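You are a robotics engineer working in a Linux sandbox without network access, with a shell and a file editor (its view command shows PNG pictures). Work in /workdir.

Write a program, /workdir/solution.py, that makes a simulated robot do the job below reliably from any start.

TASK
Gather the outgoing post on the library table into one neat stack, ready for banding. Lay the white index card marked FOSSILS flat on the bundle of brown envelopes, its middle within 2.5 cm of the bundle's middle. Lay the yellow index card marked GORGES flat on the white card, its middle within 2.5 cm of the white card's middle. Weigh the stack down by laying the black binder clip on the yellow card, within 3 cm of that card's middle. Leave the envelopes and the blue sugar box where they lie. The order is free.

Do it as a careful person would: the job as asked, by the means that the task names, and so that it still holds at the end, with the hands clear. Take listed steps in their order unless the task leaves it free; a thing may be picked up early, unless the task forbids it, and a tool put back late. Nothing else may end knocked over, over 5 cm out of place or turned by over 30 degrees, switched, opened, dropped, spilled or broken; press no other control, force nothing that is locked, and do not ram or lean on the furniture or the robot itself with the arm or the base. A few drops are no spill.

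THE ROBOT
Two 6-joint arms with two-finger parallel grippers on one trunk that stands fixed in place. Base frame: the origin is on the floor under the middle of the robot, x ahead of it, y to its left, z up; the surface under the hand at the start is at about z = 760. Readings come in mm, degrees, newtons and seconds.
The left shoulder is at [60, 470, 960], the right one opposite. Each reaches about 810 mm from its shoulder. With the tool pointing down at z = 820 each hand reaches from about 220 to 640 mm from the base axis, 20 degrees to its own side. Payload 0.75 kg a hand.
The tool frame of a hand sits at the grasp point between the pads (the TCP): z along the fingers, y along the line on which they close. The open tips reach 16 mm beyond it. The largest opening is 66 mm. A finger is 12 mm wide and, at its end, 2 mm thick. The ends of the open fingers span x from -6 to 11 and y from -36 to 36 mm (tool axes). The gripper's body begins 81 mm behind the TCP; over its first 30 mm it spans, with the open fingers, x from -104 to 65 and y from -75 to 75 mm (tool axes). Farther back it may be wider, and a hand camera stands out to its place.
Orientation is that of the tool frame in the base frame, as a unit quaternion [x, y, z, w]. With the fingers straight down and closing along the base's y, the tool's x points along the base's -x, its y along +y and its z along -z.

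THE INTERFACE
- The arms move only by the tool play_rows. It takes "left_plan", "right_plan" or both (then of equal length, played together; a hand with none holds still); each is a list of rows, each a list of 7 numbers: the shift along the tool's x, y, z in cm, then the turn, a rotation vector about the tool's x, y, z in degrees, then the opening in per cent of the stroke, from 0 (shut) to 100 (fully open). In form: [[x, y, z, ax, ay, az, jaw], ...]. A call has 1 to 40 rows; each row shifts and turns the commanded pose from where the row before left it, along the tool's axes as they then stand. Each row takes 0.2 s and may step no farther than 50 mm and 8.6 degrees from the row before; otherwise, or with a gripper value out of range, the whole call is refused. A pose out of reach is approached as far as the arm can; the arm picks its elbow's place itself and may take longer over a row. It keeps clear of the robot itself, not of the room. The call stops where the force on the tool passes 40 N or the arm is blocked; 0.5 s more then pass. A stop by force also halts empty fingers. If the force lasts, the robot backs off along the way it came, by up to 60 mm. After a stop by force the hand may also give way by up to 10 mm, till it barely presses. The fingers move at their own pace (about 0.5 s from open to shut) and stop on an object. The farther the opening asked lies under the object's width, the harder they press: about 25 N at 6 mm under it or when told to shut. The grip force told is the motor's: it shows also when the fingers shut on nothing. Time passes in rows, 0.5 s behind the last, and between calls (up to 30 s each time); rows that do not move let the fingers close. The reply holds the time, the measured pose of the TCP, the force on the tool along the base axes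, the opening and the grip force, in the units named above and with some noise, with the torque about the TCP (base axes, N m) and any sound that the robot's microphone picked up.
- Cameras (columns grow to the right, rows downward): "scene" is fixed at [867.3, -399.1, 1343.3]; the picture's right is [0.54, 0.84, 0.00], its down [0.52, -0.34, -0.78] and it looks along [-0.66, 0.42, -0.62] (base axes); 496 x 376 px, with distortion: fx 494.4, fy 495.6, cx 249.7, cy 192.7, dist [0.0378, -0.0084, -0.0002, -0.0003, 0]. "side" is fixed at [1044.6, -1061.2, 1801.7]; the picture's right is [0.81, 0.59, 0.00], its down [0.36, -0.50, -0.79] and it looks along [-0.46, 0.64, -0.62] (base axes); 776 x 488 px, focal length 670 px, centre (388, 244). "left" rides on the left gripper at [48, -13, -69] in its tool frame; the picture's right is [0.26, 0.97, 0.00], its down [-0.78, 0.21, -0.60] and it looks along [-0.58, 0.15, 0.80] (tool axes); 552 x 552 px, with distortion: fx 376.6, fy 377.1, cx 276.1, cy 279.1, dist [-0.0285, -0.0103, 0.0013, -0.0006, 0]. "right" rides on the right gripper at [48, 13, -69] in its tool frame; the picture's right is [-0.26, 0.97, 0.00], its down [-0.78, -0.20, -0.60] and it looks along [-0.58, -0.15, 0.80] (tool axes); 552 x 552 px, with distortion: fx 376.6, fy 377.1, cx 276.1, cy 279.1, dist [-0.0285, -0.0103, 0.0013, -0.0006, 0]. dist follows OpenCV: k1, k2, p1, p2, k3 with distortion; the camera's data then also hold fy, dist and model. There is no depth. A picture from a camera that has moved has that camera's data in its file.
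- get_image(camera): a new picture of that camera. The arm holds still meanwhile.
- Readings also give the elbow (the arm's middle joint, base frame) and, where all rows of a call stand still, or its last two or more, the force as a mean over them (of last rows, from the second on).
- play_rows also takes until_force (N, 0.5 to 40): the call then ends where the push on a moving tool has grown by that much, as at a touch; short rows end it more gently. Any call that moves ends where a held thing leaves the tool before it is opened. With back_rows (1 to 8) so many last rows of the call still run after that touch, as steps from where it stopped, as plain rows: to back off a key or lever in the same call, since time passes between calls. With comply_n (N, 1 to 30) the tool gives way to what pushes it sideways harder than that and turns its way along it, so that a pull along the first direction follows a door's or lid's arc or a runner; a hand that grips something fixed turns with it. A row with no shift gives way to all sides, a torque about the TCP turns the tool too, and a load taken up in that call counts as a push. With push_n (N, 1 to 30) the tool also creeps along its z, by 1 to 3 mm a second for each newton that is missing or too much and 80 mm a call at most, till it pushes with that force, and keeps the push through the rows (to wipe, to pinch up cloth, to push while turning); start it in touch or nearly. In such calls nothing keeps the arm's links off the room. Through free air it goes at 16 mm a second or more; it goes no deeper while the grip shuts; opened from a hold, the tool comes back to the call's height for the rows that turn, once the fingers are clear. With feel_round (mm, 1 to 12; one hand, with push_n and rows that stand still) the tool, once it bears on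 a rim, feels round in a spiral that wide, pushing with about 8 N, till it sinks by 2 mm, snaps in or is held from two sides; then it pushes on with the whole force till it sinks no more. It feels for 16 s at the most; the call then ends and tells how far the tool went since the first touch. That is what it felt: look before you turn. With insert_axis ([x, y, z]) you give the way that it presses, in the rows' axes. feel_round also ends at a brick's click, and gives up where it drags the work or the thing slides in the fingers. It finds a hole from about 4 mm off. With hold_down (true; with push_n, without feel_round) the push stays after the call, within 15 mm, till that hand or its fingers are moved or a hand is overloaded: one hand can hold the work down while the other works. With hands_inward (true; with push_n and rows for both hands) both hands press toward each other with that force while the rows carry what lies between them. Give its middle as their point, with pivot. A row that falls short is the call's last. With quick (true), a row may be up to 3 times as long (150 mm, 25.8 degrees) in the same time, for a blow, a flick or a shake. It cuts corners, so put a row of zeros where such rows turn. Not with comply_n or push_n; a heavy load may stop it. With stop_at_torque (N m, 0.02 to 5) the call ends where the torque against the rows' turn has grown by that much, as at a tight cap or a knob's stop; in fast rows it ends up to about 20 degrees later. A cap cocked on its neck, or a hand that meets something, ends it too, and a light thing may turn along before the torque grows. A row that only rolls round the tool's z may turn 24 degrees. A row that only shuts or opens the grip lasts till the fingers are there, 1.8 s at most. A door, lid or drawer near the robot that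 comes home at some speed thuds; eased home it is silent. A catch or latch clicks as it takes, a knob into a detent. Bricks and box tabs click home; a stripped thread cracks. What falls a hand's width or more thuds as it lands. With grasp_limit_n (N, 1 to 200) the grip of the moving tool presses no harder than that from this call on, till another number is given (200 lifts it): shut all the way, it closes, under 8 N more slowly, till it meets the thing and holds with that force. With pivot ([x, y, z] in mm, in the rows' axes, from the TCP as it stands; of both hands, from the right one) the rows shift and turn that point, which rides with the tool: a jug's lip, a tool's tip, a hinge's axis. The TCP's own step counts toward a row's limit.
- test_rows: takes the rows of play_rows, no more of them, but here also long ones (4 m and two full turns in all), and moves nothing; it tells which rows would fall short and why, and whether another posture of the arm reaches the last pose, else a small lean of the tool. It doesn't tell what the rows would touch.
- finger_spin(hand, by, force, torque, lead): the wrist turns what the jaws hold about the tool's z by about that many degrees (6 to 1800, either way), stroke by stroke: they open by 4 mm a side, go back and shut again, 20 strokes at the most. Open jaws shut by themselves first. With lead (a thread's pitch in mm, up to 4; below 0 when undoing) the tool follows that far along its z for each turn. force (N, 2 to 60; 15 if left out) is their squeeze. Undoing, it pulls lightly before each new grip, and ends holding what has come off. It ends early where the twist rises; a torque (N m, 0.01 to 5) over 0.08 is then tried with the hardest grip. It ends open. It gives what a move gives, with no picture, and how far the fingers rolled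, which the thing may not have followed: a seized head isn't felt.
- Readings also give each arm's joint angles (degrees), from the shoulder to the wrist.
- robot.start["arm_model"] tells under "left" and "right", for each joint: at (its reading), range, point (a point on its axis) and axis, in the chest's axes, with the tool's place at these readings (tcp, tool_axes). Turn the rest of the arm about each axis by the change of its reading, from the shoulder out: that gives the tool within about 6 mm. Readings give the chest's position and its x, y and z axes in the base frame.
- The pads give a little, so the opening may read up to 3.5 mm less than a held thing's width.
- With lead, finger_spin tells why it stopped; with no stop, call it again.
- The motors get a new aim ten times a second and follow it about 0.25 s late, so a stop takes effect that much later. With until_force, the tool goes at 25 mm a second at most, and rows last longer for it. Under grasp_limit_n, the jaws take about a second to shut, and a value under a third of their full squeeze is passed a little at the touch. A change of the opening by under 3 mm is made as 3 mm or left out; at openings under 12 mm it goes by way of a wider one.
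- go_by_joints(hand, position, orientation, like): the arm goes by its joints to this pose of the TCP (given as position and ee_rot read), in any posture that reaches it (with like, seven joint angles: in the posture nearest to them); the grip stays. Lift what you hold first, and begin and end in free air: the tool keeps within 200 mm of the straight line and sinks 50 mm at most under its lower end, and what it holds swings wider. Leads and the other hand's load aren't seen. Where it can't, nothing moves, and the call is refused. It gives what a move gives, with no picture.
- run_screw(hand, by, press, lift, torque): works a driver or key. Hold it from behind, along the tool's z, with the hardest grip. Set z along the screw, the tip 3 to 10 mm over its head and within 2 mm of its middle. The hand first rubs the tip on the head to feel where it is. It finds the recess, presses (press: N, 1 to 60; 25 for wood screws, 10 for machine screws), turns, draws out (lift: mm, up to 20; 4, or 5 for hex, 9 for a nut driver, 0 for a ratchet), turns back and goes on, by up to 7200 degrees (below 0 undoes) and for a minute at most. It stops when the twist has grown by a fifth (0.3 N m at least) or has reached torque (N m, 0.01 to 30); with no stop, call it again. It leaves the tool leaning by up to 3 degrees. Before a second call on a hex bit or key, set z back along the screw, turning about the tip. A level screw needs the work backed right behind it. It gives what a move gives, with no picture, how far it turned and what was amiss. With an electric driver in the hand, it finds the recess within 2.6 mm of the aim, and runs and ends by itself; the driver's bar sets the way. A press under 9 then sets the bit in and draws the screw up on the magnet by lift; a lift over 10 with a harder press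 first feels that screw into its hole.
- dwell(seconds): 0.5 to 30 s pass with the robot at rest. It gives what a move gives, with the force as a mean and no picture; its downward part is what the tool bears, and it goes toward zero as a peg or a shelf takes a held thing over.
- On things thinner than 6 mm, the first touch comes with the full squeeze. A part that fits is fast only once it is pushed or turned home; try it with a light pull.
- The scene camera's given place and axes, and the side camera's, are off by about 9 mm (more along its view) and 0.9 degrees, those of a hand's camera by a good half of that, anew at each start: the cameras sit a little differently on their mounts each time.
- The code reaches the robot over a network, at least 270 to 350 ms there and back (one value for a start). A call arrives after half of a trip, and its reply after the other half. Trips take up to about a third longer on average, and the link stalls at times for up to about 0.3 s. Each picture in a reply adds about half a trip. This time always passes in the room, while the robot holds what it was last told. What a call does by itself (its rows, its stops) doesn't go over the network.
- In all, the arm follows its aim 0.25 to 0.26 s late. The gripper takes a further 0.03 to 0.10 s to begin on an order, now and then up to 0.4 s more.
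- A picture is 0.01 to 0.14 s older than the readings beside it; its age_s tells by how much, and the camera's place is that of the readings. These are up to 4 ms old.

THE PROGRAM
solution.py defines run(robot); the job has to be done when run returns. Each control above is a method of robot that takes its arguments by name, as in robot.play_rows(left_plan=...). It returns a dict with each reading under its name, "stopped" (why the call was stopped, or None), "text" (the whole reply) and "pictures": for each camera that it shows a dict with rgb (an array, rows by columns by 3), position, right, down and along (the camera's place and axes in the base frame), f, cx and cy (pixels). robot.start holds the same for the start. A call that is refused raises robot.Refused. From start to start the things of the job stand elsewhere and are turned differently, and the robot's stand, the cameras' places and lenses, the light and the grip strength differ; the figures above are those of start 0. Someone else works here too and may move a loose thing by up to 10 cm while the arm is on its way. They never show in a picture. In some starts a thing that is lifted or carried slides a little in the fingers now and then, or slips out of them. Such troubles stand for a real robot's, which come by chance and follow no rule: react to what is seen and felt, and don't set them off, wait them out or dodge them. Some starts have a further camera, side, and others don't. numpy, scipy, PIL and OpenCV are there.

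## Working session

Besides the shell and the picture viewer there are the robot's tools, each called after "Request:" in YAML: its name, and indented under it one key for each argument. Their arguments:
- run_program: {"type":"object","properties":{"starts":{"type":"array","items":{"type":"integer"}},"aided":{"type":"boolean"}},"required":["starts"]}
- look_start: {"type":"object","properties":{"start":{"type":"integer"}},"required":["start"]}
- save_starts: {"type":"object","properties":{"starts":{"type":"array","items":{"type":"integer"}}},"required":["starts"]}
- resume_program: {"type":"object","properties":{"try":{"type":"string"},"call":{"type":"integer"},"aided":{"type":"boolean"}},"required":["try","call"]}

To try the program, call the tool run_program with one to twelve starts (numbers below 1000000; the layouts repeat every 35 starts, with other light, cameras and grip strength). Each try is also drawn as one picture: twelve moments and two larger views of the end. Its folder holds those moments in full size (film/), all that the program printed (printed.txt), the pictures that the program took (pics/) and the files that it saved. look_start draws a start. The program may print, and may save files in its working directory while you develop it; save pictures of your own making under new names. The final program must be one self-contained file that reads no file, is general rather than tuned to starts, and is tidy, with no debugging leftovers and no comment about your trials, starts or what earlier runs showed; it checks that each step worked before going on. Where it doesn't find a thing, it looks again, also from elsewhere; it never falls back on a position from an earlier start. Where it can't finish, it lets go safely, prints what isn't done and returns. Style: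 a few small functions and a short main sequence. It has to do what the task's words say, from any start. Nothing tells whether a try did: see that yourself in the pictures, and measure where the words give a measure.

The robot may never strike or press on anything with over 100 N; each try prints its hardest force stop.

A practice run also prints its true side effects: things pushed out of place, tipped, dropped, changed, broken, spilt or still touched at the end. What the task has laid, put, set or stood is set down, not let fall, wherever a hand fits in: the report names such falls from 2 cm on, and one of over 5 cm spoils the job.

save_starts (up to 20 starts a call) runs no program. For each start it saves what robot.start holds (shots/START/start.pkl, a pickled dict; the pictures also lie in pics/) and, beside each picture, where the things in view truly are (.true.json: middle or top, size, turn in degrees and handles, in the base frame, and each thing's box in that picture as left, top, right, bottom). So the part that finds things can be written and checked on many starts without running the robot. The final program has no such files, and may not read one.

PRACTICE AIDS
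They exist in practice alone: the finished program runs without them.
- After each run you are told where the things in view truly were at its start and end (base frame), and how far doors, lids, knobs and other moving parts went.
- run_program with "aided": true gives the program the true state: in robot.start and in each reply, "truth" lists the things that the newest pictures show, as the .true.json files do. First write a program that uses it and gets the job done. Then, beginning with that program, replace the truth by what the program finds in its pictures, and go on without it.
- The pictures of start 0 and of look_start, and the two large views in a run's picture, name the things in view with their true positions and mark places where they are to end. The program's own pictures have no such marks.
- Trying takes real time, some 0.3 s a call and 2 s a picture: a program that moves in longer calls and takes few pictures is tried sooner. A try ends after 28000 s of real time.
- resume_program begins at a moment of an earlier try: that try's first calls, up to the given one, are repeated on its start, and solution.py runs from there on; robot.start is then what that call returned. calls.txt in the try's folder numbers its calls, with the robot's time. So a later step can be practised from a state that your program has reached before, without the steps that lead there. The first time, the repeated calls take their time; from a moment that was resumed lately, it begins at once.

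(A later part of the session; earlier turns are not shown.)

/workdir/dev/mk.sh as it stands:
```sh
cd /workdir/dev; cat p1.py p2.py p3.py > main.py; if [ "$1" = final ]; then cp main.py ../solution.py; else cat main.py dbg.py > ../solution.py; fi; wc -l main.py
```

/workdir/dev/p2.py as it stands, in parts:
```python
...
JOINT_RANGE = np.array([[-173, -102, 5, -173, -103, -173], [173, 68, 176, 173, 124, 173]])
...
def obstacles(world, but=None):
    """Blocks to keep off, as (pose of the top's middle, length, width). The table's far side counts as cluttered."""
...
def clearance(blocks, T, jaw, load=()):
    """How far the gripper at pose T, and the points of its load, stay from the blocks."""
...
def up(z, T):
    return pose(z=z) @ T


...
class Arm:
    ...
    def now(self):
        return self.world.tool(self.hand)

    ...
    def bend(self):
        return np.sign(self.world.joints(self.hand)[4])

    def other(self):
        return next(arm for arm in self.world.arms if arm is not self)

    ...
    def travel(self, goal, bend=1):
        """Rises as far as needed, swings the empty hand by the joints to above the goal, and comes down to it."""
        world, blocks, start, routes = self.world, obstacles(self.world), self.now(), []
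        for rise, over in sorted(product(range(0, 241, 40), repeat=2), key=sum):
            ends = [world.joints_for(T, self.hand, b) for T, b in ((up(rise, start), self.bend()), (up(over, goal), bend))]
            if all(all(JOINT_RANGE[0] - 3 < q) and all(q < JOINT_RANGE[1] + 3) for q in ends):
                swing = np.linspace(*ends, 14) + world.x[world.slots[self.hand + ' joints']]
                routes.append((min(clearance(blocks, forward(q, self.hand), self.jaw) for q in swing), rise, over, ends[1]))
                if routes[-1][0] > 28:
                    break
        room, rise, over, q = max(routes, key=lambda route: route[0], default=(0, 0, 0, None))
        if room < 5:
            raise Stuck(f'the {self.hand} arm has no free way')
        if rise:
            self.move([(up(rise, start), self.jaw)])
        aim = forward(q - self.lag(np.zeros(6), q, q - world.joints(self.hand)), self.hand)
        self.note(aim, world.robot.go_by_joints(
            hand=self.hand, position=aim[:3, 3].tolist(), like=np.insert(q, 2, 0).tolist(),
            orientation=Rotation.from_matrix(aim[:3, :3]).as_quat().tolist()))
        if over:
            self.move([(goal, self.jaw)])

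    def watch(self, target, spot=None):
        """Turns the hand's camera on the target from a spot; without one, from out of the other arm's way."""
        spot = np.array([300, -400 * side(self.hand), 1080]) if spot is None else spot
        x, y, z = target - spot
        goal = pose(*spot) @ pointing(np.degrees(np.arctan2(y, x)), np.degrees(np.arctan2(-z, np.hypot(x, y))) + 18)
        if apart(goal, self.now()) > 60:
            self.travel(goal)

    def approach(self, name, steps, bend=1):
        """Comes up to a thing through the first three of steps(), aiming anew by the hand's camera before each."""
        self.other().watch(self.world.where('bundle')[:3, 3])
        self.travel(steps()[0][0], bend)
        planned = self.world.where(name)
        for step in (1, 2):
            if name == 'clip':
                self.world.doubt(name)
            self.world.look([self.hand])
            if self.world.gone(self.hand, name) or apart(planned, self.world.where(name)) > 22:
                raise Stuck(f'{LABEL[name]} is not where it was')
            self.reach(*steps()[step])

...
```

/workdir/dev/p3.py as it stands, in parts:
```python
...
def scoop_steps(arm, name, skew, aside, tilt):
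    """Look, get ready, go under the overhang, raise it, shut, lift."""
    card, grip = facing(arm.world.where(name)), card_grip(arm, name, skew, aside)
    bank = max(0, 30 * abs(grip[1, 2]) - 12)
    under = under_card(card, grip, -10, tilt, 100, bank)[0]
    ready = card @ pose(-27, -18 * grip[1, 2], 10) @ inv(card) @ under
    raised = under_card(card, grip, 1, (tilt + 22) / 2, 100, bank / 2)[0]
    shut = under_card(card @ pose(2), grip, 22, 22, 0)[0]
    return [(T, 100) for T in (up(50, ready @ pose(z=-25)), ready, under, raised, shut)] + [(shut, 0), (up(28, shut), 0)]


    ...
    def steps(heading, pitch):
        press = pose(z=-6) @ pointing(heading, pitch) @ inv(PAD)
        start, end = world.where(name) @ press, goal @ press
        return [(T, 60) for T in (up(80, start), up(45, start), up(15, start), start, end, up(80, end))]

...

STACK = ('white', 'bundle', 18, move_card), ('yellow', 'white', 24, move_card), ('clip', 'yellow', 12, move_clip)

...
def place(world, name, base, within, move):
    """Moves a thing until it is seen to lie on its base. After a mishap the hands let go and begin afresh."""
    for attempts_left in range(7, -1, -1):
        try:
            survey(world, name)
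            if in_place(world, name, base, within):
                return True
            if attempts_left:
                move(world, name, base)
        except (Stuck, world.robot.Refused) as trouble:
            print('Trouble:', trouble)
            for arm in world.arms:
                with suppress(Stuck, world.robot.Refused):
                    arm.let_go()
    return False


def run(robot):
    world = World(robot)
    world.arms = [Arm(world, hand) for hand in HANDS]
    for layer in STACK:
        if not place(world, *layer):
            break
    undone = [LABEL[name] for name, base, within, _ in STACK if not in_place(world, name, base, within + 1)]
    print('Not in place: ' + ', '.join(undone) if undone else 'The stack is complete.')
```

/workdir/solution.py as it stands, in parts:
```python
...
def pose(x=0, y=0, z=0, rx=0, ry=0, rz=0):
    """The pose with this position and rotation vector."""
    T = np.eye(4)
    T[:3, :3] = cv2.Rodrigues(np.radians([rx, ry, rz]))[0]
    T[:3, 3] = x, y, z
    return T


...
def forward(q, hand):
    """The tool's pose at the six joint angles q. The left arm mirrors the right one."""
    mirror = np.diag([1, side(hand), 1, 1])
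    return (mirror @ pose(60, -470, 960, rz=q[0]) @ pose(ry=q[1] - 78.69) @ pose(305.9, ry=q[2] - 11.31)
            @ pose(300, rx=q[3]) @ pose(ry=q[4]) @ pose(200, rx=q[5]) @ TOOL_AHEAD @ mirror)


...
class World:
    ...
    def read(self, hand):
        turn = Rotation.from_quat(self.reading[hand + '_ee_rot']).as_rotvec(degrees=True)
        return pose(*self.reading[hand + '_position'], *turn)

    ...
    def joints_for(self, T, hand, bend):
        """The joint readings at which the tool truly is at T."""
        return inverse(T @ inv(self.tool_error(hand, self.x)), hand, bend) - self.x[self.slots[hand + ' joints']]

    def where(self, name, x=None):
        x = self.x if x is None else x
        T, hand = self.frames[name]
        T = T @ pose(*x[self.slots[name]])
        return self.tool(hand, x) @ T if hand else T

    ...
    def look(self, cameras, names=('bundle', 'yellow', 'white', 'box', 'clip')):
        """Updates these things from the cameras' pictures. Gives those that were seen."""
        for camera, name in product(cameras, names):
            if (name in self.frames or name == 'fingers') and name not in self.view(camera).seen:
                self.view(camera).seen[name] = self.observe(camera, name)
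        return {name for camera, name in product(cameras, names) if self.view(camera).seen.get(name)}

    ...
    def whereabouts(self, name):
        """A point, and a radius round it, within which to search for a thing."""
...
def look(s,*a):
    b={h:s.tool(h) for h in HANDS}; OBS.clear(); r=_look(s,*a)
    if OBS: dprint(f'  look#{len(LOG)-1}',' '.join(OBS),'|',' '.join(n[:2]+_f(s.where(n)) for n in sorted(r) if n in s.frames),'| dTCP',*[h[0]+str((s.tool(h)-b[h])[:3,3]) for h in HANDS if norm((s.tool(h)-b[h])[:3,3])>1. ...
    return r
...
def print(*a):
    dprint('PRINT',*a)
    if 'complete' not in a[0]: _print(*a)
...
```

```bash
cd /workdir/dev; cp p2.py p2_v7.py; cp p3.py p3_v7.py; python3 - <<'EOF'
import re
p2=open('p2.py').read()
old='''        world, blocks, start, routes = self.world, obstacles(self.world), self.now(), []
        for rise, over in sorted(product(range(0, 241, 40), repeat=2), key=sum):
            ends = [world.joints_for(T, self.hand, b) for T, b in ((up(rise, start), self.bend()), (up(over, goal), bend))]
            if all(all(JOINT_RANGE[0] - 3 < q) and all(q < JOINT_RANGE[1] + 3) for q in ends):
                swing = np.linspace(*ends, 14) + world.x[world.slots[self.hand + ' joints']]
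                routes.append((min(clearance(blocks, forward(q, self.hand), self.jaw) for q in swing), rise, over, ends[1]))
                if routes[-1][0] > 28:
                    break
'''
new='''        world, blocks, start, routes = self.world, obstacles(self.world), self.now(), []
        for rise, over in sorted(product(range(0, 241, 40), repeat=2), key=sum):
            ends = [world.joints_for(up(rise, start), self.hand, self.bend()),
                    world.joints_for(up(over, goal), self.hand, bend)]
            if all(all(JOINT_RANGE[0] - 3 < q) and all(q < JOINT_RANGE[1] + 3) for q in ends):
                swing = np.linspace(*ends, 14) + world.x[world.slots[self.hand + ' joints']]
                room = min(clearance(blocks, forward(q, self.hand), self.jaw) for q in swing)
                routes.append((room, rise, over, ends[1]))
                if room > 28:
                    break
'''
assert old in p2; p2=p2.replace(old,new)
old='''    def approach(self, name, steps, bend=1):
        """Comes up to a thing through the first three of steps(), aiming anew by the hand's camera before each."""
        self.other().watch(self.world.where('bundle')[:3, 3])
'''
new='''    def park(self):
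        self.watch(self.world.whereabouts('bundle')[0])

    def approach(self, name, steps, bend=1):
        """Comes up to a thing through the first three of steps(), aiming anew by the hand's camera before each."""
        self.other().park()
'''
assert old in p2; p2=p2.replace(old,new)
open('p2.py','w').write(p2)
p3=open('p3.py').read()
old='''    return [(T, 100) for T in (up(50, ready @ pose(z=-25)), ready, under, raised, shut)] + [(shut, 0), (up(28, shut), 0)]
'''
new='''    look = up(50, ready @ pose(z=-25))
    return [(T, 100) for T in (look, ready, under, raised, shut)] + [(shut, 0), (up(28, shut), 0)]
'''
assert old in p3; p3=p3.replace(old,new)
old='''            break
    undone = '''
new='''            break
    for arm in world.arms:
        with suppress(Stuck, robot.Refused):
            arm.park()
    world.look(world.cameras)
    undone = '''
assert old in p3; p3=p3.replace(old,new)
old='''STACK = ('white','''
new='''# Each layer: the thing, its base, how far off the base's middle it may stay, and how it is moved.
STACK = ('white','''
assert old in p3; p3=p3.replace(old,new)
open('p3.py','w').write(p3)
EOF
sh mk.sh final; awk 'length > 120 {print FILENAME": "FNR": "length}' ../solution.py; python3 - <<'EOF'
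import ast,collections
src=open('/workdir/solution.py').read()
t=ast.parse(src)
names=collections.Counter()
for n in ast.walk(t):
    if isinstance(n,ast.Name): names[n.id]+=1
    if isinstance(n,ast.Attribute): names[n.attr]+=1
for n in ast.walk(t):
    if isinstance(n,(ast.FunctionDef,ast.ClassDef)) and names[n.name]==0: print('unused def',n.name)
for n in t.body:
    if isinstance(n,ast.Assign):
        for x in n.targets:
            if isinstance(x,ast.Name) and names[x.id]<2: print('unused const',x.id)
    if isinstance(n,(ast.Import,ast.ImportFrom)):
        for a in n.names:
            if names[a.asname or a.name]==0: print('unused import',a.name)
EOF
grep -n "open(\|truth\|pickle" ../solution.py; tail -22 ../solution.py
```

```text
899 main.py
unused def run
unused def __init__
unused def __init__
unused def __init__
            if attempts_left:
                move(world, name, base)
        except (Stuck, world.robot.Refused) as trouble:
            print('Trouble:', trouble)
            for arm in world.arms:
                with suppress(Stuck, world.robot.Refused):
                    arm.let_go()
    return False


def run(robot):
    world = World(robot)
    world.arms = [Arm(world, hand) for hand in HANDS]
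    for layer in STACK:
        if not place(world, *layer):
            break
    for arm in world.arms:
        with suppress(Stuck, robot.Refused):
            arm.park()
    world.look(world.cameras)
    undone = [LABEL[name] for name, base, within, _ in STACK if not in_place(world, name, base, within + 1)]
    print('Not in place: ' + ', '.join(undone) if undone else 'The stack is complete.')
```

Request:
run_program:
  starts: [217,218,227,229,233,235,219,212,213,214,222,223]

```text
start 217: the program ran to its end; ended at 145 s after 90 calls; force stops 0; side effects: none; picture: runs/023_start217/film.png
truly, at the start (base frame, mm): index card middle [420.0, 207.0, 815.0], turned 0.0 degrees; bundle of envelopes middle [345.0, -145.0, 767.0], turned -65.0 degrees; index card middle [420.0, 117.0, 815.0], turned 0.0 degrees; binder clip middle [253.0, 84.0, 768.0], turned 14.0 degrees; sugar box middle [433.0, 172.0, 787.0], turned -90.0 degrees; eraser middle [530.0, 392.0, 766.0], turned -90.0 degrees; mug middle [590.0, -260.0, 807.0], turned -70.0 degrees; kitchen scale tare button middle [694.0, 35.0, 779.0], slid to -0.0 (shut 0.0, open 2.0); teaspoon middle [490.0, -370.0, 767.0], turned -85.0 degrees; milk jug middle [750.0, -110.0, 810.0], turned 90.0 degrees
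truly, at the end (base frame, mm): index card middle [344.0, -146.0, 775.0], turned 86.0 degrees; bundle of envelopes middle [345.0, -145.0, 767.0], turned -65.0 degrees; index card middle [344.0, -146.0, 778.0], turned 86.0 degrees; binder clip middle [341.0, -132.0, 787.0], turned 16.0 degrees; teaspoon middle [490.0, -370.0, 767.0], turned -85.0 degrees; eraser middle [530.0, 392.0, 766.0], turned -90.0 degrees; sugar box middle [433.0, 172.0, 787.0], turned -90.0 degrees; mug middle [590.0, -260.0, 807.0], turned -70.0 degrees; book middle [560.0, -580.0, 775.0], turned -179.0 degrees; mug middle [640.0, -400.0, 807.0], turned -120.0 degrees
truly, parts that move: kitchen scale tare button slides from 0 (shut) to 2 (open) mm: -0 at the start, -0 to -0 on the way, -0 at the end; kettle switch turns from 0 (shut) to 14 (open) degrees: 0 at the start, 0 to 0 on the way, 0 at the end
Trouble: the clip is not where it was
The stack is complete.

start 218: the program ran to its end; ended at 130 s after 83 calls; force stops 0; side effects: none; picture: runs/023_start218/film.png
truly, at the start (base frame, mm): index card middle [470.0, 140.0, 815.0], turned 0.0 degrees; bundle of envelopes middle [349.0, -125.0, 767.0], turned -16.0 degrees; index card middle [470.0, 50.0, 815.0], turned 0.0 degrees; binder clip middle [351.0, 14.0, 768.0], turned -57.0 degrees; sugar box middle [483.0, 105.0, 787.0], turned -90.0 degrees; eraser middle [580.0, 325.0, 766.0], turned -90.0 degrees; mug middle [640.0, -210.0, 807.0], turned -70.0 degrees; teaspoon middle [540.0, -320.0, 767.0], turned -85.0 degrees; kitchen scale tare button middle [744.0, 85.0, 779.0], slid to -0.0 (shut 0.0, open 2.0)
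truly, at the end (base frame, mm): index card middle [350.0, -125.0, 775.0], turned -35.0 degrees; bundle of envelopes middle [348.0, -124.0, 767.0], turned -16.0 degrees; index card middle [351.0, -124.0, 778.0], turned -36.0 degrees; binder clip middle [366.0, -113.0, 787.0], turned -56.0 degrees; teaspoon middle [540.0, -320.0, 767.0], turned -85.0 degrees; eraser middle [580.0, 325.0, 766.0], turned -90.0 degrees
truly, parts that move: kitchen scale tare button slides from 0 (shut) to 2 (open) mm: -0 at the start, -0 to -0 on the way, -0 at the end; kettle switch turns from 0 (shut) to 14 (open) degrees: 0 at the start, 0 to 0 on the way, 0 at the end
The stack is complete.

start 227: the program ran to its end; ended at 155 s after 96 calls; force stops 0; side effects: none; picture: runs/023_start227/film.png
truly, at the start (base frame, mm): index card middle [419.0, 195.0, 815.0], turned 0.0 degrees; bundle of envelopes middle [407.0, -123.0, 767.0], turned -99.0 degrees; index card middle [419.0, 105.0, 815.0], turned 0.0 degrees; binder clip middle [318.0, 166.0, 768.0], turned 89.0 degrees; sugar box middle [432.0, 160.0, 787.0], turned -90.0 degrees; eraser middle [530.0, 380.0, 766.0], turned -90.0 degrees
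truly, at the end (base frame, mm): index card middle [406.0, -129.0, 775.0], turned -90.0 degrees; bundle of envelopes middle [407.0, -123.0, 767.0], turned -99.0 degrees; index card middle [406.0, -128.0, 778.0], turned -91.0 degrees; binder clip middle [394.0, -127.0, 787.0], turned 89.0 degrees; eraser middle [530.0, 380.0, 766.0], turned -90.0 degrees; teaspoon middle [540.0, -420.0, 767.0], turned -85.0 degrees; sugar box middle [432.0, 160.0, 787.0], turned -90.0 degrees; mug middle [640.0, -310.0, 807.0], turned -70.0 degrees
truly, parts that move: kitchen scale tare button slides from 0 (shut) to 2 (open) mm: -0 at the start, -0 to -0 on the way, -0 at the end; kettle switch turns from 0 (shut) to 14 (open) degrees: 0 at the start, 0 to 0 on the way, 0 at the end
The stack is complete.

start 229: the program ran to its end; ended at 127 s after 82 calls; force stops 0; side effects: none; picture: runs/023_start229/film.png
truly, at the start (base frame, mm): index card middle [385.0, 145.0, 815.0], turned 0.0 degrees; bundle of envelopes middle [360.0, -124.0, 767.0], turned 144.0 degrees; index card middle [385.0, 55.0, 815.0], turned 0.0 degrees; binder clip middle [288.0, 62.0, 768.0], turned -90.0 degrees; eraser middle [496.0, 330.0, 766.0], turned -90.0 degrees; sugar box middle [398.0, 110.0, 787.0], turned -90.0 degrees; book middle [570.0, 560.0, 775.0], turned 38.0 degrees; ink pad middle [750.0, 180.0, 768.0], turned -90.0 degrees; kitchen scale tare button middle [694.0, -65.0, 779.0], slid to -0.0 (shut 0.0, open 2.0); mug middle [590.0, -360.0, 807.0], turned -70.0 degrees
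truly, at the end (base frame, mm): index card middle [361.0, -124.0, 775.0], turned -59.0 degrees; bundle of envelopes middle [360.0, -124.0, 767.0], turned 144.0 degrees; index card middle [361.0, -124.0, 778.0], turned -62.0 degrees; binder clip middle [378.0, -124.0, 787.0], turned -91.0 degrees; eraser middle [496.0, 330.0, 766.0], turned -90.0 degrees; teaspoon middle [490.0, -470.0, 767.0], turned -85.0 degrees; mug middle [590.0, -360.0, 807.0], turned -70.0 degrees; sugar box middle [398.0, 110.0, 787.0], turned -90.0 degrees; book middle [570.0, 560.0, 775.0], turned 38.0 degrees; mug middle [640.0, -500.0, 807.0], turned -120.0 degrees
truly, parts that move: kitchen scale tare button slides from 0 (shut) to 2 (open) mm: -0 at the start, -0 to -0 on the way, -0 at the end; kettle switch turns from 0 (shut) to 14 (open) degrees: 0 at the start, 0 to 0 on the way, 0 at the end
The stack is complete.

start 233: the program ran to its end; ended at 126 s after 76 calls; force stops 0; side effects: none; picture: runs/023_start233/film.png
truly, at the start (base frame, mm): index card middle [420.0, 124.0, 815.0], turned 0.0 degrees; bundle of envelopes middle [317.0, -173.0, 767.0], turned 166.0 degrees; index card middle [420.0, 34.0, 815.0], turned 0.0 degrees; binder clip middle [252.0, 87.0, 768.0], turned -138.0 degrees; sugar box middle [433.0, 89.0, 787.0], turned -90.0 degrees; eraser middle [530.0, 309.0, 766.0], turned -90.0 degrees; kitchen scale tare button middle [694.0, 35.0, 779.0], slid to -0.0 (shut 0.0, open 2.0); ink pad middle [750.0, 280.0, 768.0], turned -90.0 degrees; mug middle [590.0, -260.0, 807.0], turned -70.0 degrees; kitchen scale middle [780.0, 90.0, 769.0], turned -90.0 degrees
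truly, at the end (base frame, mm): index card middle [317.0, -173.0, 775.0], turned 115.0 degrees; bundle of envelopes middle [317.0, -173.0, 767.0], turned 166.0 degrees; index card middle [319.0, -171.0, 778.0], turned 113.0 degrees; binder clip middle [330.0, -182.0, 787.0], turned -138.0 degrees; teaspoon middle [490.0, -370.0, 767.0], turned -85.0 degrees; eraser middle [530.0, 309.0, 766.0], turned -90.0 degrees; mug middle [590.0, -260.0, 807.0], turned -70.0 degrees; book middle [560.0, -580.0, 775.0], turned -179.0 degrees; mug middle [640.0, -400.0, 807.0], turned -120.0 degrees; sugar box middle [433.0, 89.0, 787.0], turned -90.0 degrees
truly, parts that move: kitchen scale tare button slides from 0 (shut) to 2 (open) mm: -0 at the start, -0 to -0 on the way, -0 at the end; kettle switch turns from 0 (shut) to 14 (open) degrees: 0 at the start, 0 to 0 on the way, 0 at the end
The stack is complete.

start 235: the program ran to its end; ended at 136 s after 88 calls; force stops 0; side effects: none; picture: runs/023_start235/film.png
truly, at the start (base frame, mm): index card middle [364.0, 95.0, 815.0], turned 0.0 degrees; bundle of envelopes middle [341.0, -177.0, 767.0], turned -121.0 degrees; index card middle [364.0, 5.0, 815.0], turned 0.0 degrees; binder clip middle [253.0, 42.0, 768.0], turned 37.0 degrees; sugar box middle [377.0, 60.0, 787.0], turned -90.0 degrees; eraser middle [474.0, 280.0, 766.0], turned -90.0 degrees; kitchen scale tare button middle [694.0, -115.0, 779.0], slid to -0.0 (shut 0.0, open 2.0); mug middle [590.0, -410.0, 807.0], turned -70.0 degrees; book middle [570.0, 510.0, 775.0], turned 38.0 degrees
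truly, at the end (base frame, mm): index card middle [341.0, -178.0, 775.0], turned 59.0 degrees; bundle of envelopes middle [341.0, -177.0, 767.0], turned -121.0 degrees; index card middle [344.0, -179.0, 778.0], turned 59.0 degrees; binder clip middle [336.0, -168.0, 787.0], turned 34.0 degrees; eraser middle [474.0, 280.0, 766.0], turned -90.0 degrees; teaspoon middle [490.0, -520.0, 767.0], turned -85.0 degrees; mug middle [590.0, -410.0, 807.0], turned -70.0 degrees; book middle [570.0, 510.0, 775.0], turned 38.0 degrees
truly, parts that move: kitchen scale tare button slides from 0 (shut) to 2 (open) mm: -0 at the start, -0 to -0 on the way, -0 at the end; kettle switch turns from 0 (shut) to 14 (open) degrees: 0 at the start, 0 to 0 on the way, 0 at the end
Trouble: the clip is not where it was
The stack is complete.

start 219: the program ran to its end; ended at 117 s after 76 calls; force stops 0; side effects: none; picture: runs/023_start219/film.png
truly, at the start (base frame, mm): index card middle [655.0, -662.0, 815.0], turned -45.0 degrees; bundle of envelopes middle [425.0, -811.0, 767.0], turned -15.0 degrees; index card middle [591.0, -726.0, 815.0], turned -45.0 degrees; binder clip middle [460.0, -513.0, 768.0], turned 159.0 degrees; teaspoon middle [226.0, -1103.0, 767.0], turned -130.0 degrees; mug middle [375.0, -1096.0, 807.0], turned -115.0 degrees; middle table drawer middle [397.0, -751.0, 653.0], slid to 0.0 (shut 0.0, open 281.0)
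truly, at the end (base frame, mm): index card middle [424.0, -812.0, 775.0], turned -15.0 degrees; bundle of envelopes middle [425.0, -811.0, 767.0], turned -15.0 degrees; index card middle [427.0, -813.0, 778.0], turned -15.0 degrees; binder clip middle [420.0, -827.0, 787.0], turned 159.0 degrees
truly, parts that move: middle table drawer slides from 0 (shut) to 281 (open) mm: 0 at the start, 0 to 0 on the way, 0 at the end; kitchen scale tare button slides from 0 (shut) to 2 (open) mm: -0 at the start, -0 to -0 on the way, -0 at the end; left table drawer slides from 0 (shut) to 281 (open) mm: 0 at the start, 0 to 0 on the way, 0 at the end; kettle switch turns from 0 (shut) to 14 (open) degrees: 0 at the start, 0 to 0 on the way, 0 at the end
Not in place: the yellow card, the clip

start 212: the program ran to its end; ended at 120 s after 81 calls; force stops 0; side effects: none; picture: runs/023_start212/film.png
truly, at the start (base frame, mm): index card middle [420.0, 172.0, 815.0], turned 0.0 degrees; bundle of envelopes middle [369.0, -114.0, 767.0], turned -8.0 degrees; index card middle [420.0, 82.0, 815.0], turned 0.0 degrees; binder clip middle [318.0, 9.0, 768.0], turned -168.0 degrees; eraser middle [530.0, 357.0, 766.0], turned -90.0 degrees; sugar box middle [433.0, 137.0, 787.0], turned -90.0 degrees; ink pad middle [750.0, 280.0, 768.0], turned -90.0 degrees; book middle [570.0, 660.0, 775.0], turned 38.0 degrees; kitchen scale tare button middle [694.0, 35.0, 779.0], slid to -0.0 (shut 0.0, open 2.0); mug middle [590.0, -260.0, 807.0], turned -70.0 degrees
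truly, at the end (base frame, mm): index card middle [371.0, -114.0, 775.0], turned 23.0 degrees; bundle of envelopes middle [369.0, -114.0, 767.0], turned -8.0 degrees; index card middle [372.0, -114.0, 778.0], turned 24.0 degrees; binder clip middle [375.0, -130.0, 787.0], turned -168.0 degrees; teaspoon middle [490.0, -370.0, 767.0], turned -85.0 degrees; eraser middle [530.0, 357.0, 766.0], turned -90.0 degrees; sugar box middle [433.0, 137.0, 787.0], turned -90.0 degrees; mug middle [590.0, -260.0, 807.0], turned -70.0 degrees; book middle [560.0, -580.0, 775.0], turned -179.0 degrees
truly, parts that move: kitchen scale tare button slides from 0 (shut) to 2 (open) mm: -0 at the start, -0 to -0 on the way, -0 at the end; kettle switch turns from 0 (shut) to 14 (open) degrees: 0 at the start, 0 to 0 on the way, 0 at the end
The stack is complete.

start 213: the program ran to its end; ended at 120 s after 81 calls; force stops 0; side effects: none; picture: runs/023_start213/film.png
truly, at the start (base frame, mm): index card middle [420.0, 186.0, 815.0], turned 0.0 degrees; bundle of envelopes middle [452.0, -146.0, 767.0], turned 77.0 degrees; index card middle [420.0, 96.0, 815.0], turned 0.0 degrees; binder clip middle [388.0, 30.0, 768.0], turned -80.0 degrees; sugar box middle [433.0, 151.0, 787.0], turned -90.0 degrees; eraser middle [530.0, 371.0, 766.0], turned -90.0 degrees; mug middle [590.0, -360.0, 807.0], turned -70.0 degrees; book middle [570.0, 560.0, 775.0], turned 38.0 degrees; kitchen scale tare button middle [694.0, -65.0, 779.0], slid to -0.0 (shut 0.0, open 2.0); ink pad middle [750.0, 180.0, 768.0], turned -90.0 degrees
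truly, at the end (base frame, mm): index card middle [455.0, -154.0, 775.0], turned -93.0 degrees; bundle of envelopes middle [452.0, -146.0, 767.0], turned 77.0 degrees; index card middle [456.0, -155.0, 778.0], turned -91.0 degrees; binder clip middle [480.0, -155.0, 786.0], turned -89.0 degrees; teaspoon middle [490.0, -470.0, 767.0], turned -85.0 degrees; eraser middle [530.0, 371.0, 766.0], turned -90.0 degrees; mug middle [590.0, -360.0, 807.0], turned -70.0 degrees; sugar box middle [433.0, 151.0, 787.0], turned -90.0 degrees; book middle [570.0, 560.0, 775.0], turned 38.0 degrees
truly, parts that move: kitchen scale tare button slides from 0 (shut) to 2 (open) mm: -0 at the start, -0 to -0 on the way, -0 at the end; kettle switch turns from 0 (shut) to 14 (open) degrees: 0 at the start, 0 to 0 on the way, 0 at the end; kettle lid turns from 0 (shut) to 82 (open) degrees: -0 at the start, -0 to -0 on the way, -0 at the end
Trouble: it found no way there; nothing moved
The stack is complete.

start 214: the program ran to its end; ended at 122 s after 78 calls; force stops 0; side effects: none; picture: runs/023_start214/film.png
truly, at the start (base frame, mm): index card middle [470.0, 119.0, 815.0], turned 0.0 degrees; bundle of envelopes middle [349.0, -183.0, 767.0], turned 135.0 degrees; index card middle [470.0, 29.0, 815.0], turned 0.0 degrees; binder clip middle [369.0, 40.0, 768.0], turned 59.0 degrees; sugar box middle [483.0, 84.0, 787.0], turned -90.0 degrees; mug middle [640.0, -210.0, 807.0], turned -70.0 degrees; teaspoon middle [540.0, -320.0, 767.0], turned -85.0 degrees; mug middle [690.0, -350.0, 807.0], turned -120.0 degrees; kettle switch middle [767.0, -231.0, 798.0], turned to 0.0 degrees (shut 0.0, open 14.0); eraser middle [580.0,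 304.0, 766.0], turned -90.0 degrees; milk jug middle [800.0, -60.0, 810.0], turned 90.0 degrees; kitchen scale tare button middle [744.0, 85.0, 779.0], slid to -0.0 (shut 0.0, open 2.0)
truly, at the end (base frame, mm): index card middle [350.0, -184.0, 775.0], turned 115.0 degrees; bundle of envelopes middle [349.0, -183.0, 767.0], turned 135.0 degrees; index card middle [350.0, -185.0, 778.0], turned 115.0 degrees; binder clip middle [339.0, -175.0, 787.0], turned 60.0 degrees; teaspoon middle [540.0, -320.0, 767.0], turned -85.0 degrees; eraser middle [580.0, 304.0, 766.0], turned -90.0 degrees; book middle [610.0, -530.0, 775.0], turned -179.0 degrees
truly, parts that move: kettle switch turns from 0 (shut) to 14 (open) degrees: 0 at the start, 0 to 0 on the way, 0 at the end; kitchen scale tare button slides from 0 (shut) to 2 (open) mm: -0 at the start, -0 to -0 on the way, -0 at the end
The stack is complete.

start 222: the program ran to its end; ended at 123 s after 81 calls; force stops 0; side effects: none; picture: runs/023_start222/film.png
truly, at the start (base frame, mm): index card middle [420.0, 212.0, 815.0], turned 0.0 degrees; bundle of envelopes middle [329.0, -100.0, 767.0], turned 147.0 degrees; index card middle [420.0, 122.0, 815.0], turned 0.0 degrees; binder clip middle [253.0, 87.0, 768.0], turned -42.0 degrees; sugar box middle [433.0, 177.0, 787.0], turned -90.0 degrees; eraser middle [530.0, 397.0, 766.0], turned -90.0 degrees; book middle [570.0, 560.0, 775.0], turned 38.0 degrees; kitchen scale tare button middle [694.0, -65.0, 779.0], slid to -0.0 (shut 0.0, open 2.0); mug middle [590.0, -360.0, 807.0], turned -70.0 degrees; ink pad middle [750.0, 180.0, 768.0], turned -90.0 degrees
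truly, at the end (base frame, mm): index card middle [331.0, -98.0, 775.0], turned -42.0 degrees; bundle of envelopes middle [329.0, -100.0, 767.0], turned 147.0 degrees; index card middle [330.0, -96.0, 778.0], turned -42.0 degrees; binder clip middle [339.0, -88.0, 787.0], turned -40.0 degrees; teaspoon middle [490.0, -470.0, 767.0], turned -85.0 degrees; eraser middle [530.0, 397.0, 766.0], turned -90.0 degrees; sugar box middle [433.0, 177.0, 787.0], turned -90.0 degrees; mug middle [590.0, -360.0, 807.0], turned -70.0 degrees; book middle [570.0, 560.0, 775.0], turned 38.0 degrees
truly, parts that move: kitchen scale tare button slides from 0 (shut) to 2 (open) mm: -0 at the start, -0 to -0 on the way, -0 at the end
The stack is complete.

start 223: the program ran to its end; ended at 125 s after 81 calls; force stops 0; side effects: none; picture: runs/023_start223/film.png
truly, at the start (base frame, mm): index card middle [420.0, 124.0, 815.0], turned 0.0 degrees; bundle of envelopes middle [344.0, -182.0, 767.0], turned -172.0 degrees; index card middle [420.0, 34.0, 815.0], turned 0.0 degrees; binder clip middle [346.0, 71.0, 768.0], turned 1.0 degrees; sugar box middle [433.0, 89.0, 787.0], turned -90.0 degrees; eraser middle [530.0, 309.0, 766.0], turned -90.0 degrees; mug middle [590.0, -260.0, 807.0], turned -70.0 degrees; kitchen scale tare button middle [694.0, 35.0, 779.0], slid to -0.0 (shut 0.0, open 2.0); teaspoon middle [490.0, -370.0, 767.0], turned -85.0 degrees; ink pad middle [750.0, 280.0, 768.0], turned -90.0 degrees; kitchen scale middle [780.0, 90.0, 769.0], turned -90.0 degrees
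truly, at the end (base frame, mm): index card middle [346.0, -180.0, 775.0], turned 29.0 degrees; bundle of envelopes middle [344.0, -182.0, 767.0], turned -172.0 degrees; index card middle [347.0, -178.0, 778.0], turned 30.0 degrees; binder clip middle [346.0, -161.0, 787.0], turned 0.0 degrees; teaspoon middle [490.0, -370.0, 767.0], turned -85.0 degrees; eraser middle [530.0, 309.0, 766.0], turned -90.0 degrees; mug middle [590.0, -260.0, 807.0], turned -70.0 degrees; book middle [560.0, -580.0, 775.0], turned -179.0 degrees; mug middle [640.0, -400.0, 807.0], turned -120.0 degrees; sugar box middle [433.0, 89.0, 787.0], turned -90.0 degrees
truly, parts that move: kitchen scale tare button slides from 0 (shut) to 2 (open) mm: -0 at the start, -0 to -0 on the way, -0 at the end; kettle switch turns from 0 (shut) to 14 (open) degrees: 0 at the start, 0 to 0 on the way, 0 at the end
The stack is complete.
```

View /workdir/runs/023_start213/film.png

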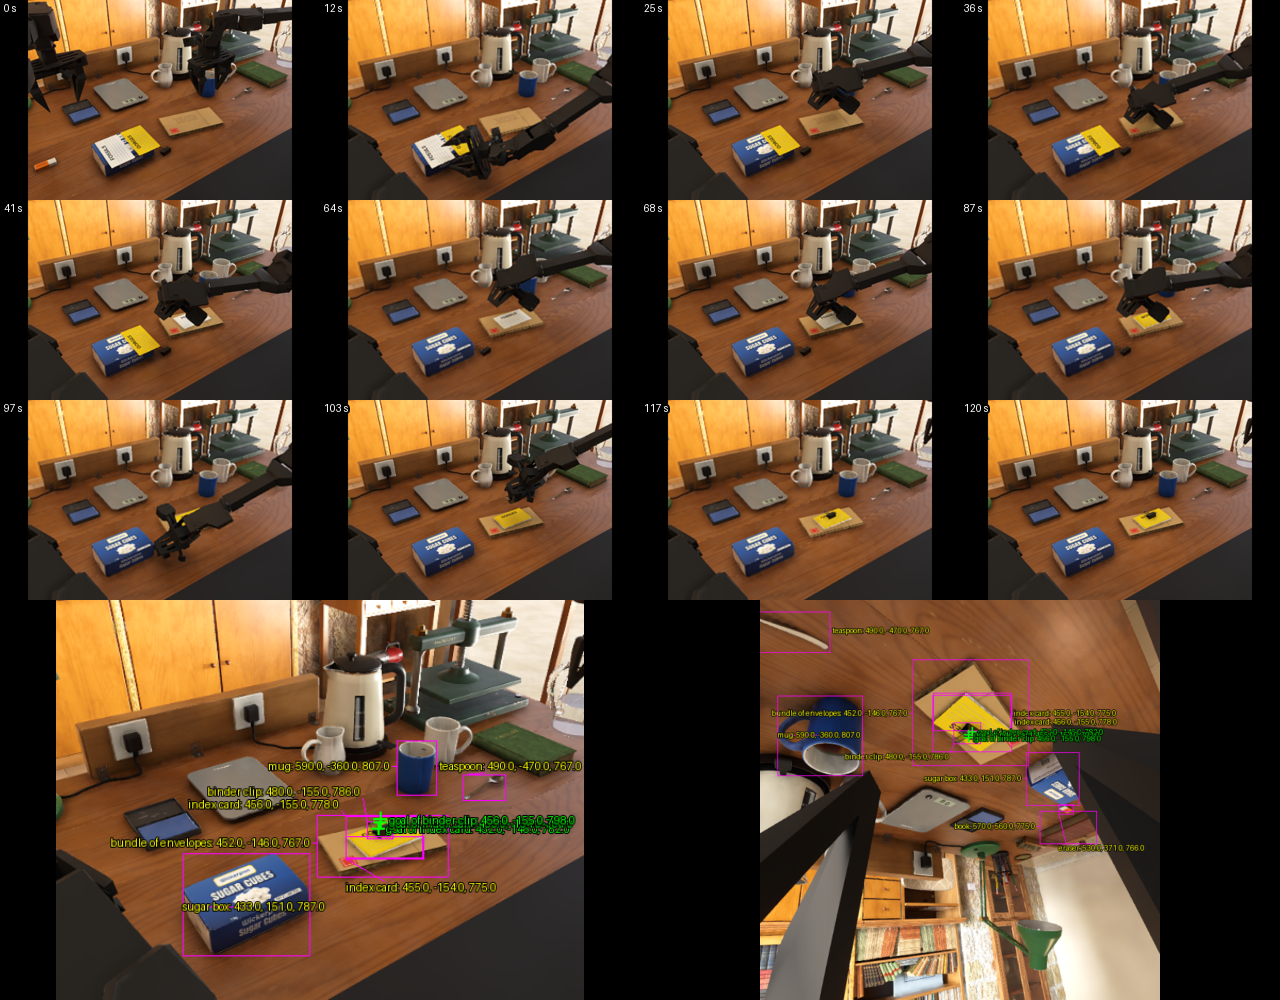

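```bash
cd /workdir/runs/023_start213; ls pics | tr '\n' ' '; echo; tail -32 calls.txt | cut -c1-150; cd ../023_start219; ls pics | tr '\n' ' '; cat /workdir/dev/sh.py; cat /workdir/dev/replay.py; cat /workdir/dev/dbg.py
```

```text
000_left.json 000_left.png 000_right.json 000_right.png 000_scene.json 000_scene.png 000_side.json 000_side.png 004_right.json 004_right.png 007_right.json 007_right.png 016_scene.json 016_scene.png 017_side.json 017_side.png 018_left.json 018_left.png 021_scene.json 021_scene.png 022_side.json 022_side.png 023_left.json 023_left.png 033_scene.json 033_scene.png 034_side.json 034_side.png 035_right.json 035_right.png 036_left.json 036_left.png 041_right.json 041_right.png 043_right.json 043_right.png 050_scene.json 050_scene.png 051_side.json 051_side.png 052_left.json 052_left.png 054_scene.json 054_scene.png 055_side.json 055_side.png 056_left.json 056_left.png 064_scene.json 064_scene.png 065_side.json 065_side.png 066_right.json 066_right.png 067_left.json 067_left.png 072_right.json 072_right.png 074_right.json 074_right.png 081_scene.json 081_scene.png 082_right.json 082_right.png 088_scene.json 088_scene.png 089_side.json 089_side.png 090_right.json 090_right.png 091_left.json 091_left.png 094_scene.json 094_scene.png 095_side.json 095_side.png 096_right.json 096_right.png 097_left.json 097_left.png 
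49 72.3 s play_rows
50 73.7 s play_rows
51 75.5 s play_rows
52 76.5 s play_rows
53 78.7 s play_rows
54 79.0 s get_image
55 79.8 s get_image
56 80.5 s get_image
57 81.5 s get_image
58 91.6 s go_by_joints
59 91.9 s get_image
60 94.3 s play_rows
61 94.6 s get_image
62 96.6 s play_rows
63 98.0 s play_rows
64 99.8 s play_rows
65 102.4 s play_rows
66 102.7 s get_image
67 103.3 s get_image
68 105.7 s play_rows
69 107.3 s play_rows
70 108.7 s play_rows
71 110.6 s play_rows
72 110.9 s get_image
73 111.8 s get_image
74 112.7 s get_image
75 113.6 s get_image
76 117.0 s go_by_joints
77 117.3 s get_image
78 118.2 s get_image
79 119.1 s get_image
80 120.1 s get_image
000_left.json 000_left.png 000_right.json 000_right.png 000_scene.json 000_scene.png 000_side.json 000_side.png 004_right.json 004_right.png 007_right.json 007_right.png 014_scene.json 014_scene.png 015_side.json 015_side.png 016_left.json 016_left.png 018_scene.json 018_scene.png 019_side.json 019_side.png 020_left.json 020_left.png 027_scene.json 027_scene.png 028_side.json 028_side.png 029_right.json 029_right.png 030_left.json 030_left.png 033_right.json 033_right.png 035_right.json 035_right.png 043_scene.json 043_scene.png 044_side.json 044_side.png 045_left.json 045_left.png 047_scene.json 047_scene.png 048_side.json 048_side.png 049_left.json 049_left.png 056_scene.json 056_scene.png 057_side.json 057_side.png 058_right.json 058_right.png 059_left.json 059_left.png 062_right.json 062_right.png 064_right.json 064_right.png 071_scene.json 071_scene.png 072_right.json 072_right.png 080_scene.json 080_scene.png 081_side.json 081_side.png 082_right.json 082_right.png 083_left.json 083_left.png 086_scene.json 086_scene.png 087_side.json 087_side.png 088_right.json 088_right.png 089_left.json 089_left.png import sys; from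 tools import *
r=sys.argv[1].split('/'); d=glob.glob(f'/workdir/runs/{int(r[0]):03d}_'+(f'start{r[1]}' if len(r)>1 else '*'))[0]; cols=int(sys.argv[2]); sc=float(sys.argv[3])
ims=[]
for n in sys.argv[4:]:
    for f in sorted(glob.glob(f'{d}/pics/{n}*.png')):
        im=np.array(Image.open(f).convert('RGB'))
        if im.shape[1]>560: im=im[:,112:664].copy()
        cv2.putText(im,os.path.basename(f)[:-4],(5,18),0,.6,(0,255,0),2); ims.append(im)
sheet(ims,cols,'/tmp/a.png',sc)
import sys,pickle,glob,os
def load(run,s):
    return pickle.load(open(glob.glob(f'/workdir/runs/{int(run):03d}_start{s}')[0]+'/log.pkl','rb'))
class End(Exception): pass
class Replay:
    Refused=End
    def __init__(s,L): s.L=L; s.i=0; s.start=L[0][2]
    def __getattr__(s,n):
        def f(**kw):
            s.i+=1
            if s.i>=len(s.L) or s.L[s.i][0]!=n: raise End(n,kw)
            return s.L[s.i][2]
        return f


# ---------------------------------------------------------------- DEBUG
import pickle, time
np.set_printoptions(suppress=True, linewidth=220, precision=1)
import builtins
DBG=open('dbg.txt','w')
def dprint(*a): builtins.print(*a,file=DBG,flush=True)
LOG=[]
def _yaw(T): return np.degrees(np.arctan2(T[1,0],T[0,0]))
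def _f(T): return '(%.0f,%.0f,%.0f;%.0f)'%(*T[:3,3],_yaw(T))
class Spy:
    def __init__(s,robot): s.r=robot; s.start=robot.start; s.Refused=robot.Refused; s.seen={}; s.note(robot.start); LOG.append(('start',{},robot.start))
    def note(s,r):
        for th in r.get('truth') or []:
            if th['name'] in('index card','binder clip','bundle of envelopes','sugar box'):
                k=(th['name'],tuple(np.round(np.array(th['centre'])/2)),round(th['yaw']/2))
                if k not in s.seen:
                    s.seen[k]=1; dprint('      TRUE',th['name'],np.array(th['centre']).astype(int),int(th['yaw']),'tilt',th.get('tilt'))
    def __getattr__(s,n):
        def f(**kw):
            r=getattr(s.r,n)(**kw); LOG.append((n,kw,r)); s.note(r)
            for line in r.get('text','').splitlines():
                if not line.startswith(('stops so far','left_','right_','left joints','right joints','time_s','chest')) and n!='get_image' and line.strip(): dprint('   TEXT',len(LOG)-1,line[:160])
            return r
        return f
_observe=World.observe
def observe(s,camera,name):
    fr=s.frames.get(name); sh=_observe(s,camera,name)
    if sh: OBS.append(f'{camera[:2]}.{name[:2]}{min(9,int(sh*10))}'+('!' if s.frames.get(name) is not fr else ''))
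    if s.frames.get(name) is not fr: dprint('  JUMP',camera,name,_f(s.where(name)))
    return sh
OBS=[]; World.observe=observe
_look=World.look
def look(s,*a):
    b={h:s.tool(h) for h in HANDS}; OBS.clear(); r=_look(s,*a)
    if OBS: dprint(f'  look#{len(LOG)-1}',' '.join(OBS),'|',' '.join(n[:2]+_f(s.where(n)) for n in sorted(r) if n in s.frames),'| dTCP',*[h[0]+str((s.tool(h)-b[h])[:3,3]) for h in HANDS if norm((s.tool(h)-b[h])[:3,3])>1.5])
    return r
World.look=look
def _wrap(cls,name,fmt):
    g=getattr(cls,name)
    def f(s,*a,**k):
        r=g(s,*a,**k); dprint(f'  {name}#{len(LOG)-1}',s.hand,fmt(s,*a)); return r
    setattr(cls,name,f)
_e=lambda s,G,*a:f'{s.now()[:3,3]} err{parts(inv(pose(*G[:3,3]))@s.now()@inv(G)@pose(*G[:3,3]))} q{s.world.joints(s.hand).astype(int)}'
_wrap(Arm,'travel',_e); _wrap(Arm,'reach',_e); _wrap(Arm,'grip',lambda s,j:f'{j} gap {s.gap()} at {s.now()[:3,3]}')
def _fn(name,after=lambda *a:None):
    g=globals()[name]
    def f(*a,**k):
        dprint('>',name,*[x for x in a if isinstance(x,str)]); r=g(*a,**k); after(r,*a); return r
    globals()[name]=f
_fn('plan_card',lambda r,w,n,b:dprint('  PLAN',r[0].hand[0],*r[1:],'oh %.0f'%overhang(w,n)))
_fn("plan_lay",lambda r,*a:dprint("  PLAN lay",r))
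_fn('plan_clip',lambda r,w,*a:dprint('  PLAN',r[0].hand[0],r[1][:3,2],r[3]))
for _n in ('take_card','lay_card','slide_card','find'): _fn(_n)
_grip=Arm.grip
def grip(s,j):
    for n in CARDS:
        if j==15 and s.world.frames[n][1]==s.hand: dprint('  DEPTH %.0f'%((inv(s.world.where(n))@s.now()@PAD)[0,3]+63.5),s.gap())
    _grip(s,j)
Arm.grip=grip
_print=print
def print(*a):
    dprint('PRINT',*a)
    if 'complete' not in a[0]: _print(*a)
_run=run
def run(robot):
    try: _run(Spy(robot))
    except Exception:
        import traceback; dprint(traceback.format_exc()); _print('CRASH')
    finally: pickle.dump(LOG,open('log.pkl','wb')); dprint('cpu',round(time.process_time()))
```

```bash
cd /workdir/dev; python3 sh.py 23/213 4 0.62 072 074 082 090; cp /tmp/a.png /tmp/b.png; python3 sh.py 23/219 4 0.62 080 081 082 083 086 087 088 089
```

```text
(no output)
```

View /tmp/b.png

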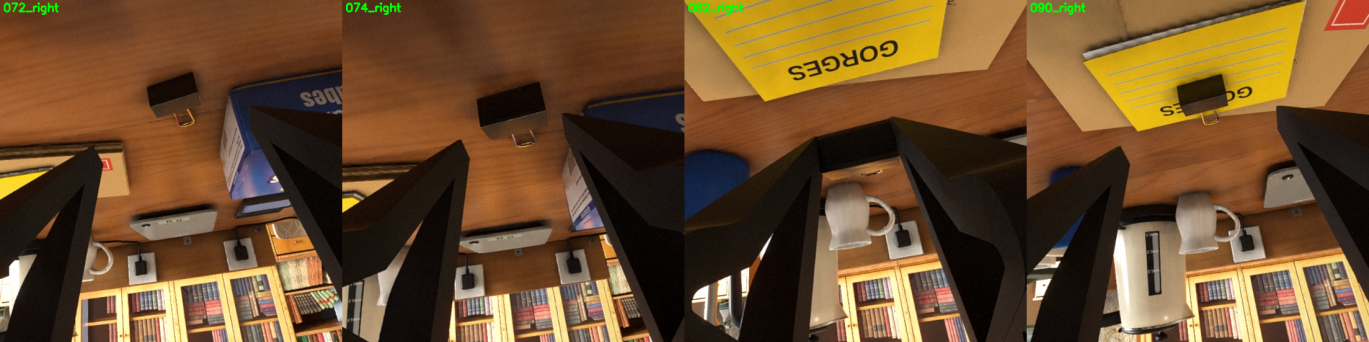

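View /tmp/a.png

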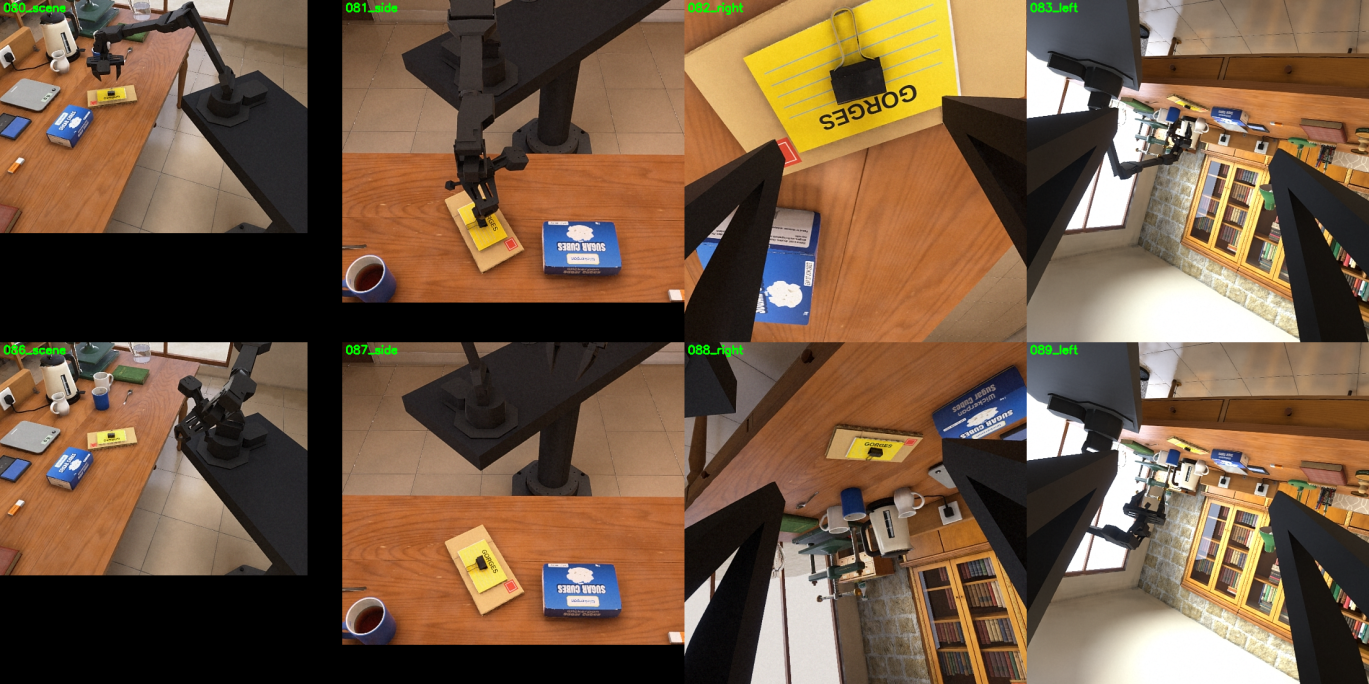

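```bash
cd /workdir/dev; sh mk.sh; cat rep.sh
```

```text
899 main.py
for d in /workdir/runs/$(printf %03d $1)_start*; do echo "== ${d##*_}"; grep -E "${2:-DEPTH|PLAN|PRINT|JUMP|TEXT|Error|slide_card}" $d/dbg.txt | sed 's/true-est.*pad-true/pad/' | cut -c1-170 | tr -s ' ' | tr '\n' ';'; echo; done
```

Request:
run_program:
  starts: [219]
  aided: true

```text
start 219: the program ran to its end; ended at 118 s after 78 calls; force stops 0; side effects: none; picture: runs/024_start219/film.png
truly, at the start (base frame, mm): index card middle [655.0, -662.0, 815.0], turned -45.0 degrees; bundle of envelopes middle [425.0, -811.0, 767.0], turned -15.0 degrees; index card middle [591.0, -726.0, 815.0], turned -45.0 degrees; binder clip middle [460.0, -513.0, 768.0], turned 159.0 degrees; teaspoon middle [226.0, -1103.0, 767.0], turned -130.0 degrees; mug middle [375.0, -1096.0, 807.0], turned -115.0 degrees; middle table drawer middle [397.0, -751.0, 653.0], slid to 0.0 (shut 0.0, open 281.0)
truly, at the end (base frame, mm): index card middle [425.0, -813.0, 775.0], turned -15.0 degrees; bundle of envelopes middle [425.0, -811.0, 767.0], turned -15.0 degrees; index card middle [425.0, -813.0, 778.0], turned -16.0 degrees; binder clip middle [420.0, -826.0, 787.0], turned 159.0 degrees
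truly, parts that move: middle table drawer slides from 0 (shut) to 281 (open) mm: 0 at the start, 0 to 0 on the way, 0 at the end; kitchen scale tare button slides from 0 (shut) to 2 (open) mm: -0 at the start, -0 to -0 on the way, -0 at the end; left table drawer slides from 0 (shut) to 281 (open) mm: 0 at the start, 0 to 0 on the way, 0 at the end; kettle switch turns from 0 (shut) to 14 (open) degrees: 0 at the start, 0 to 0 on the way, 0 at the end
Not in place: the yellow card, the clip
```

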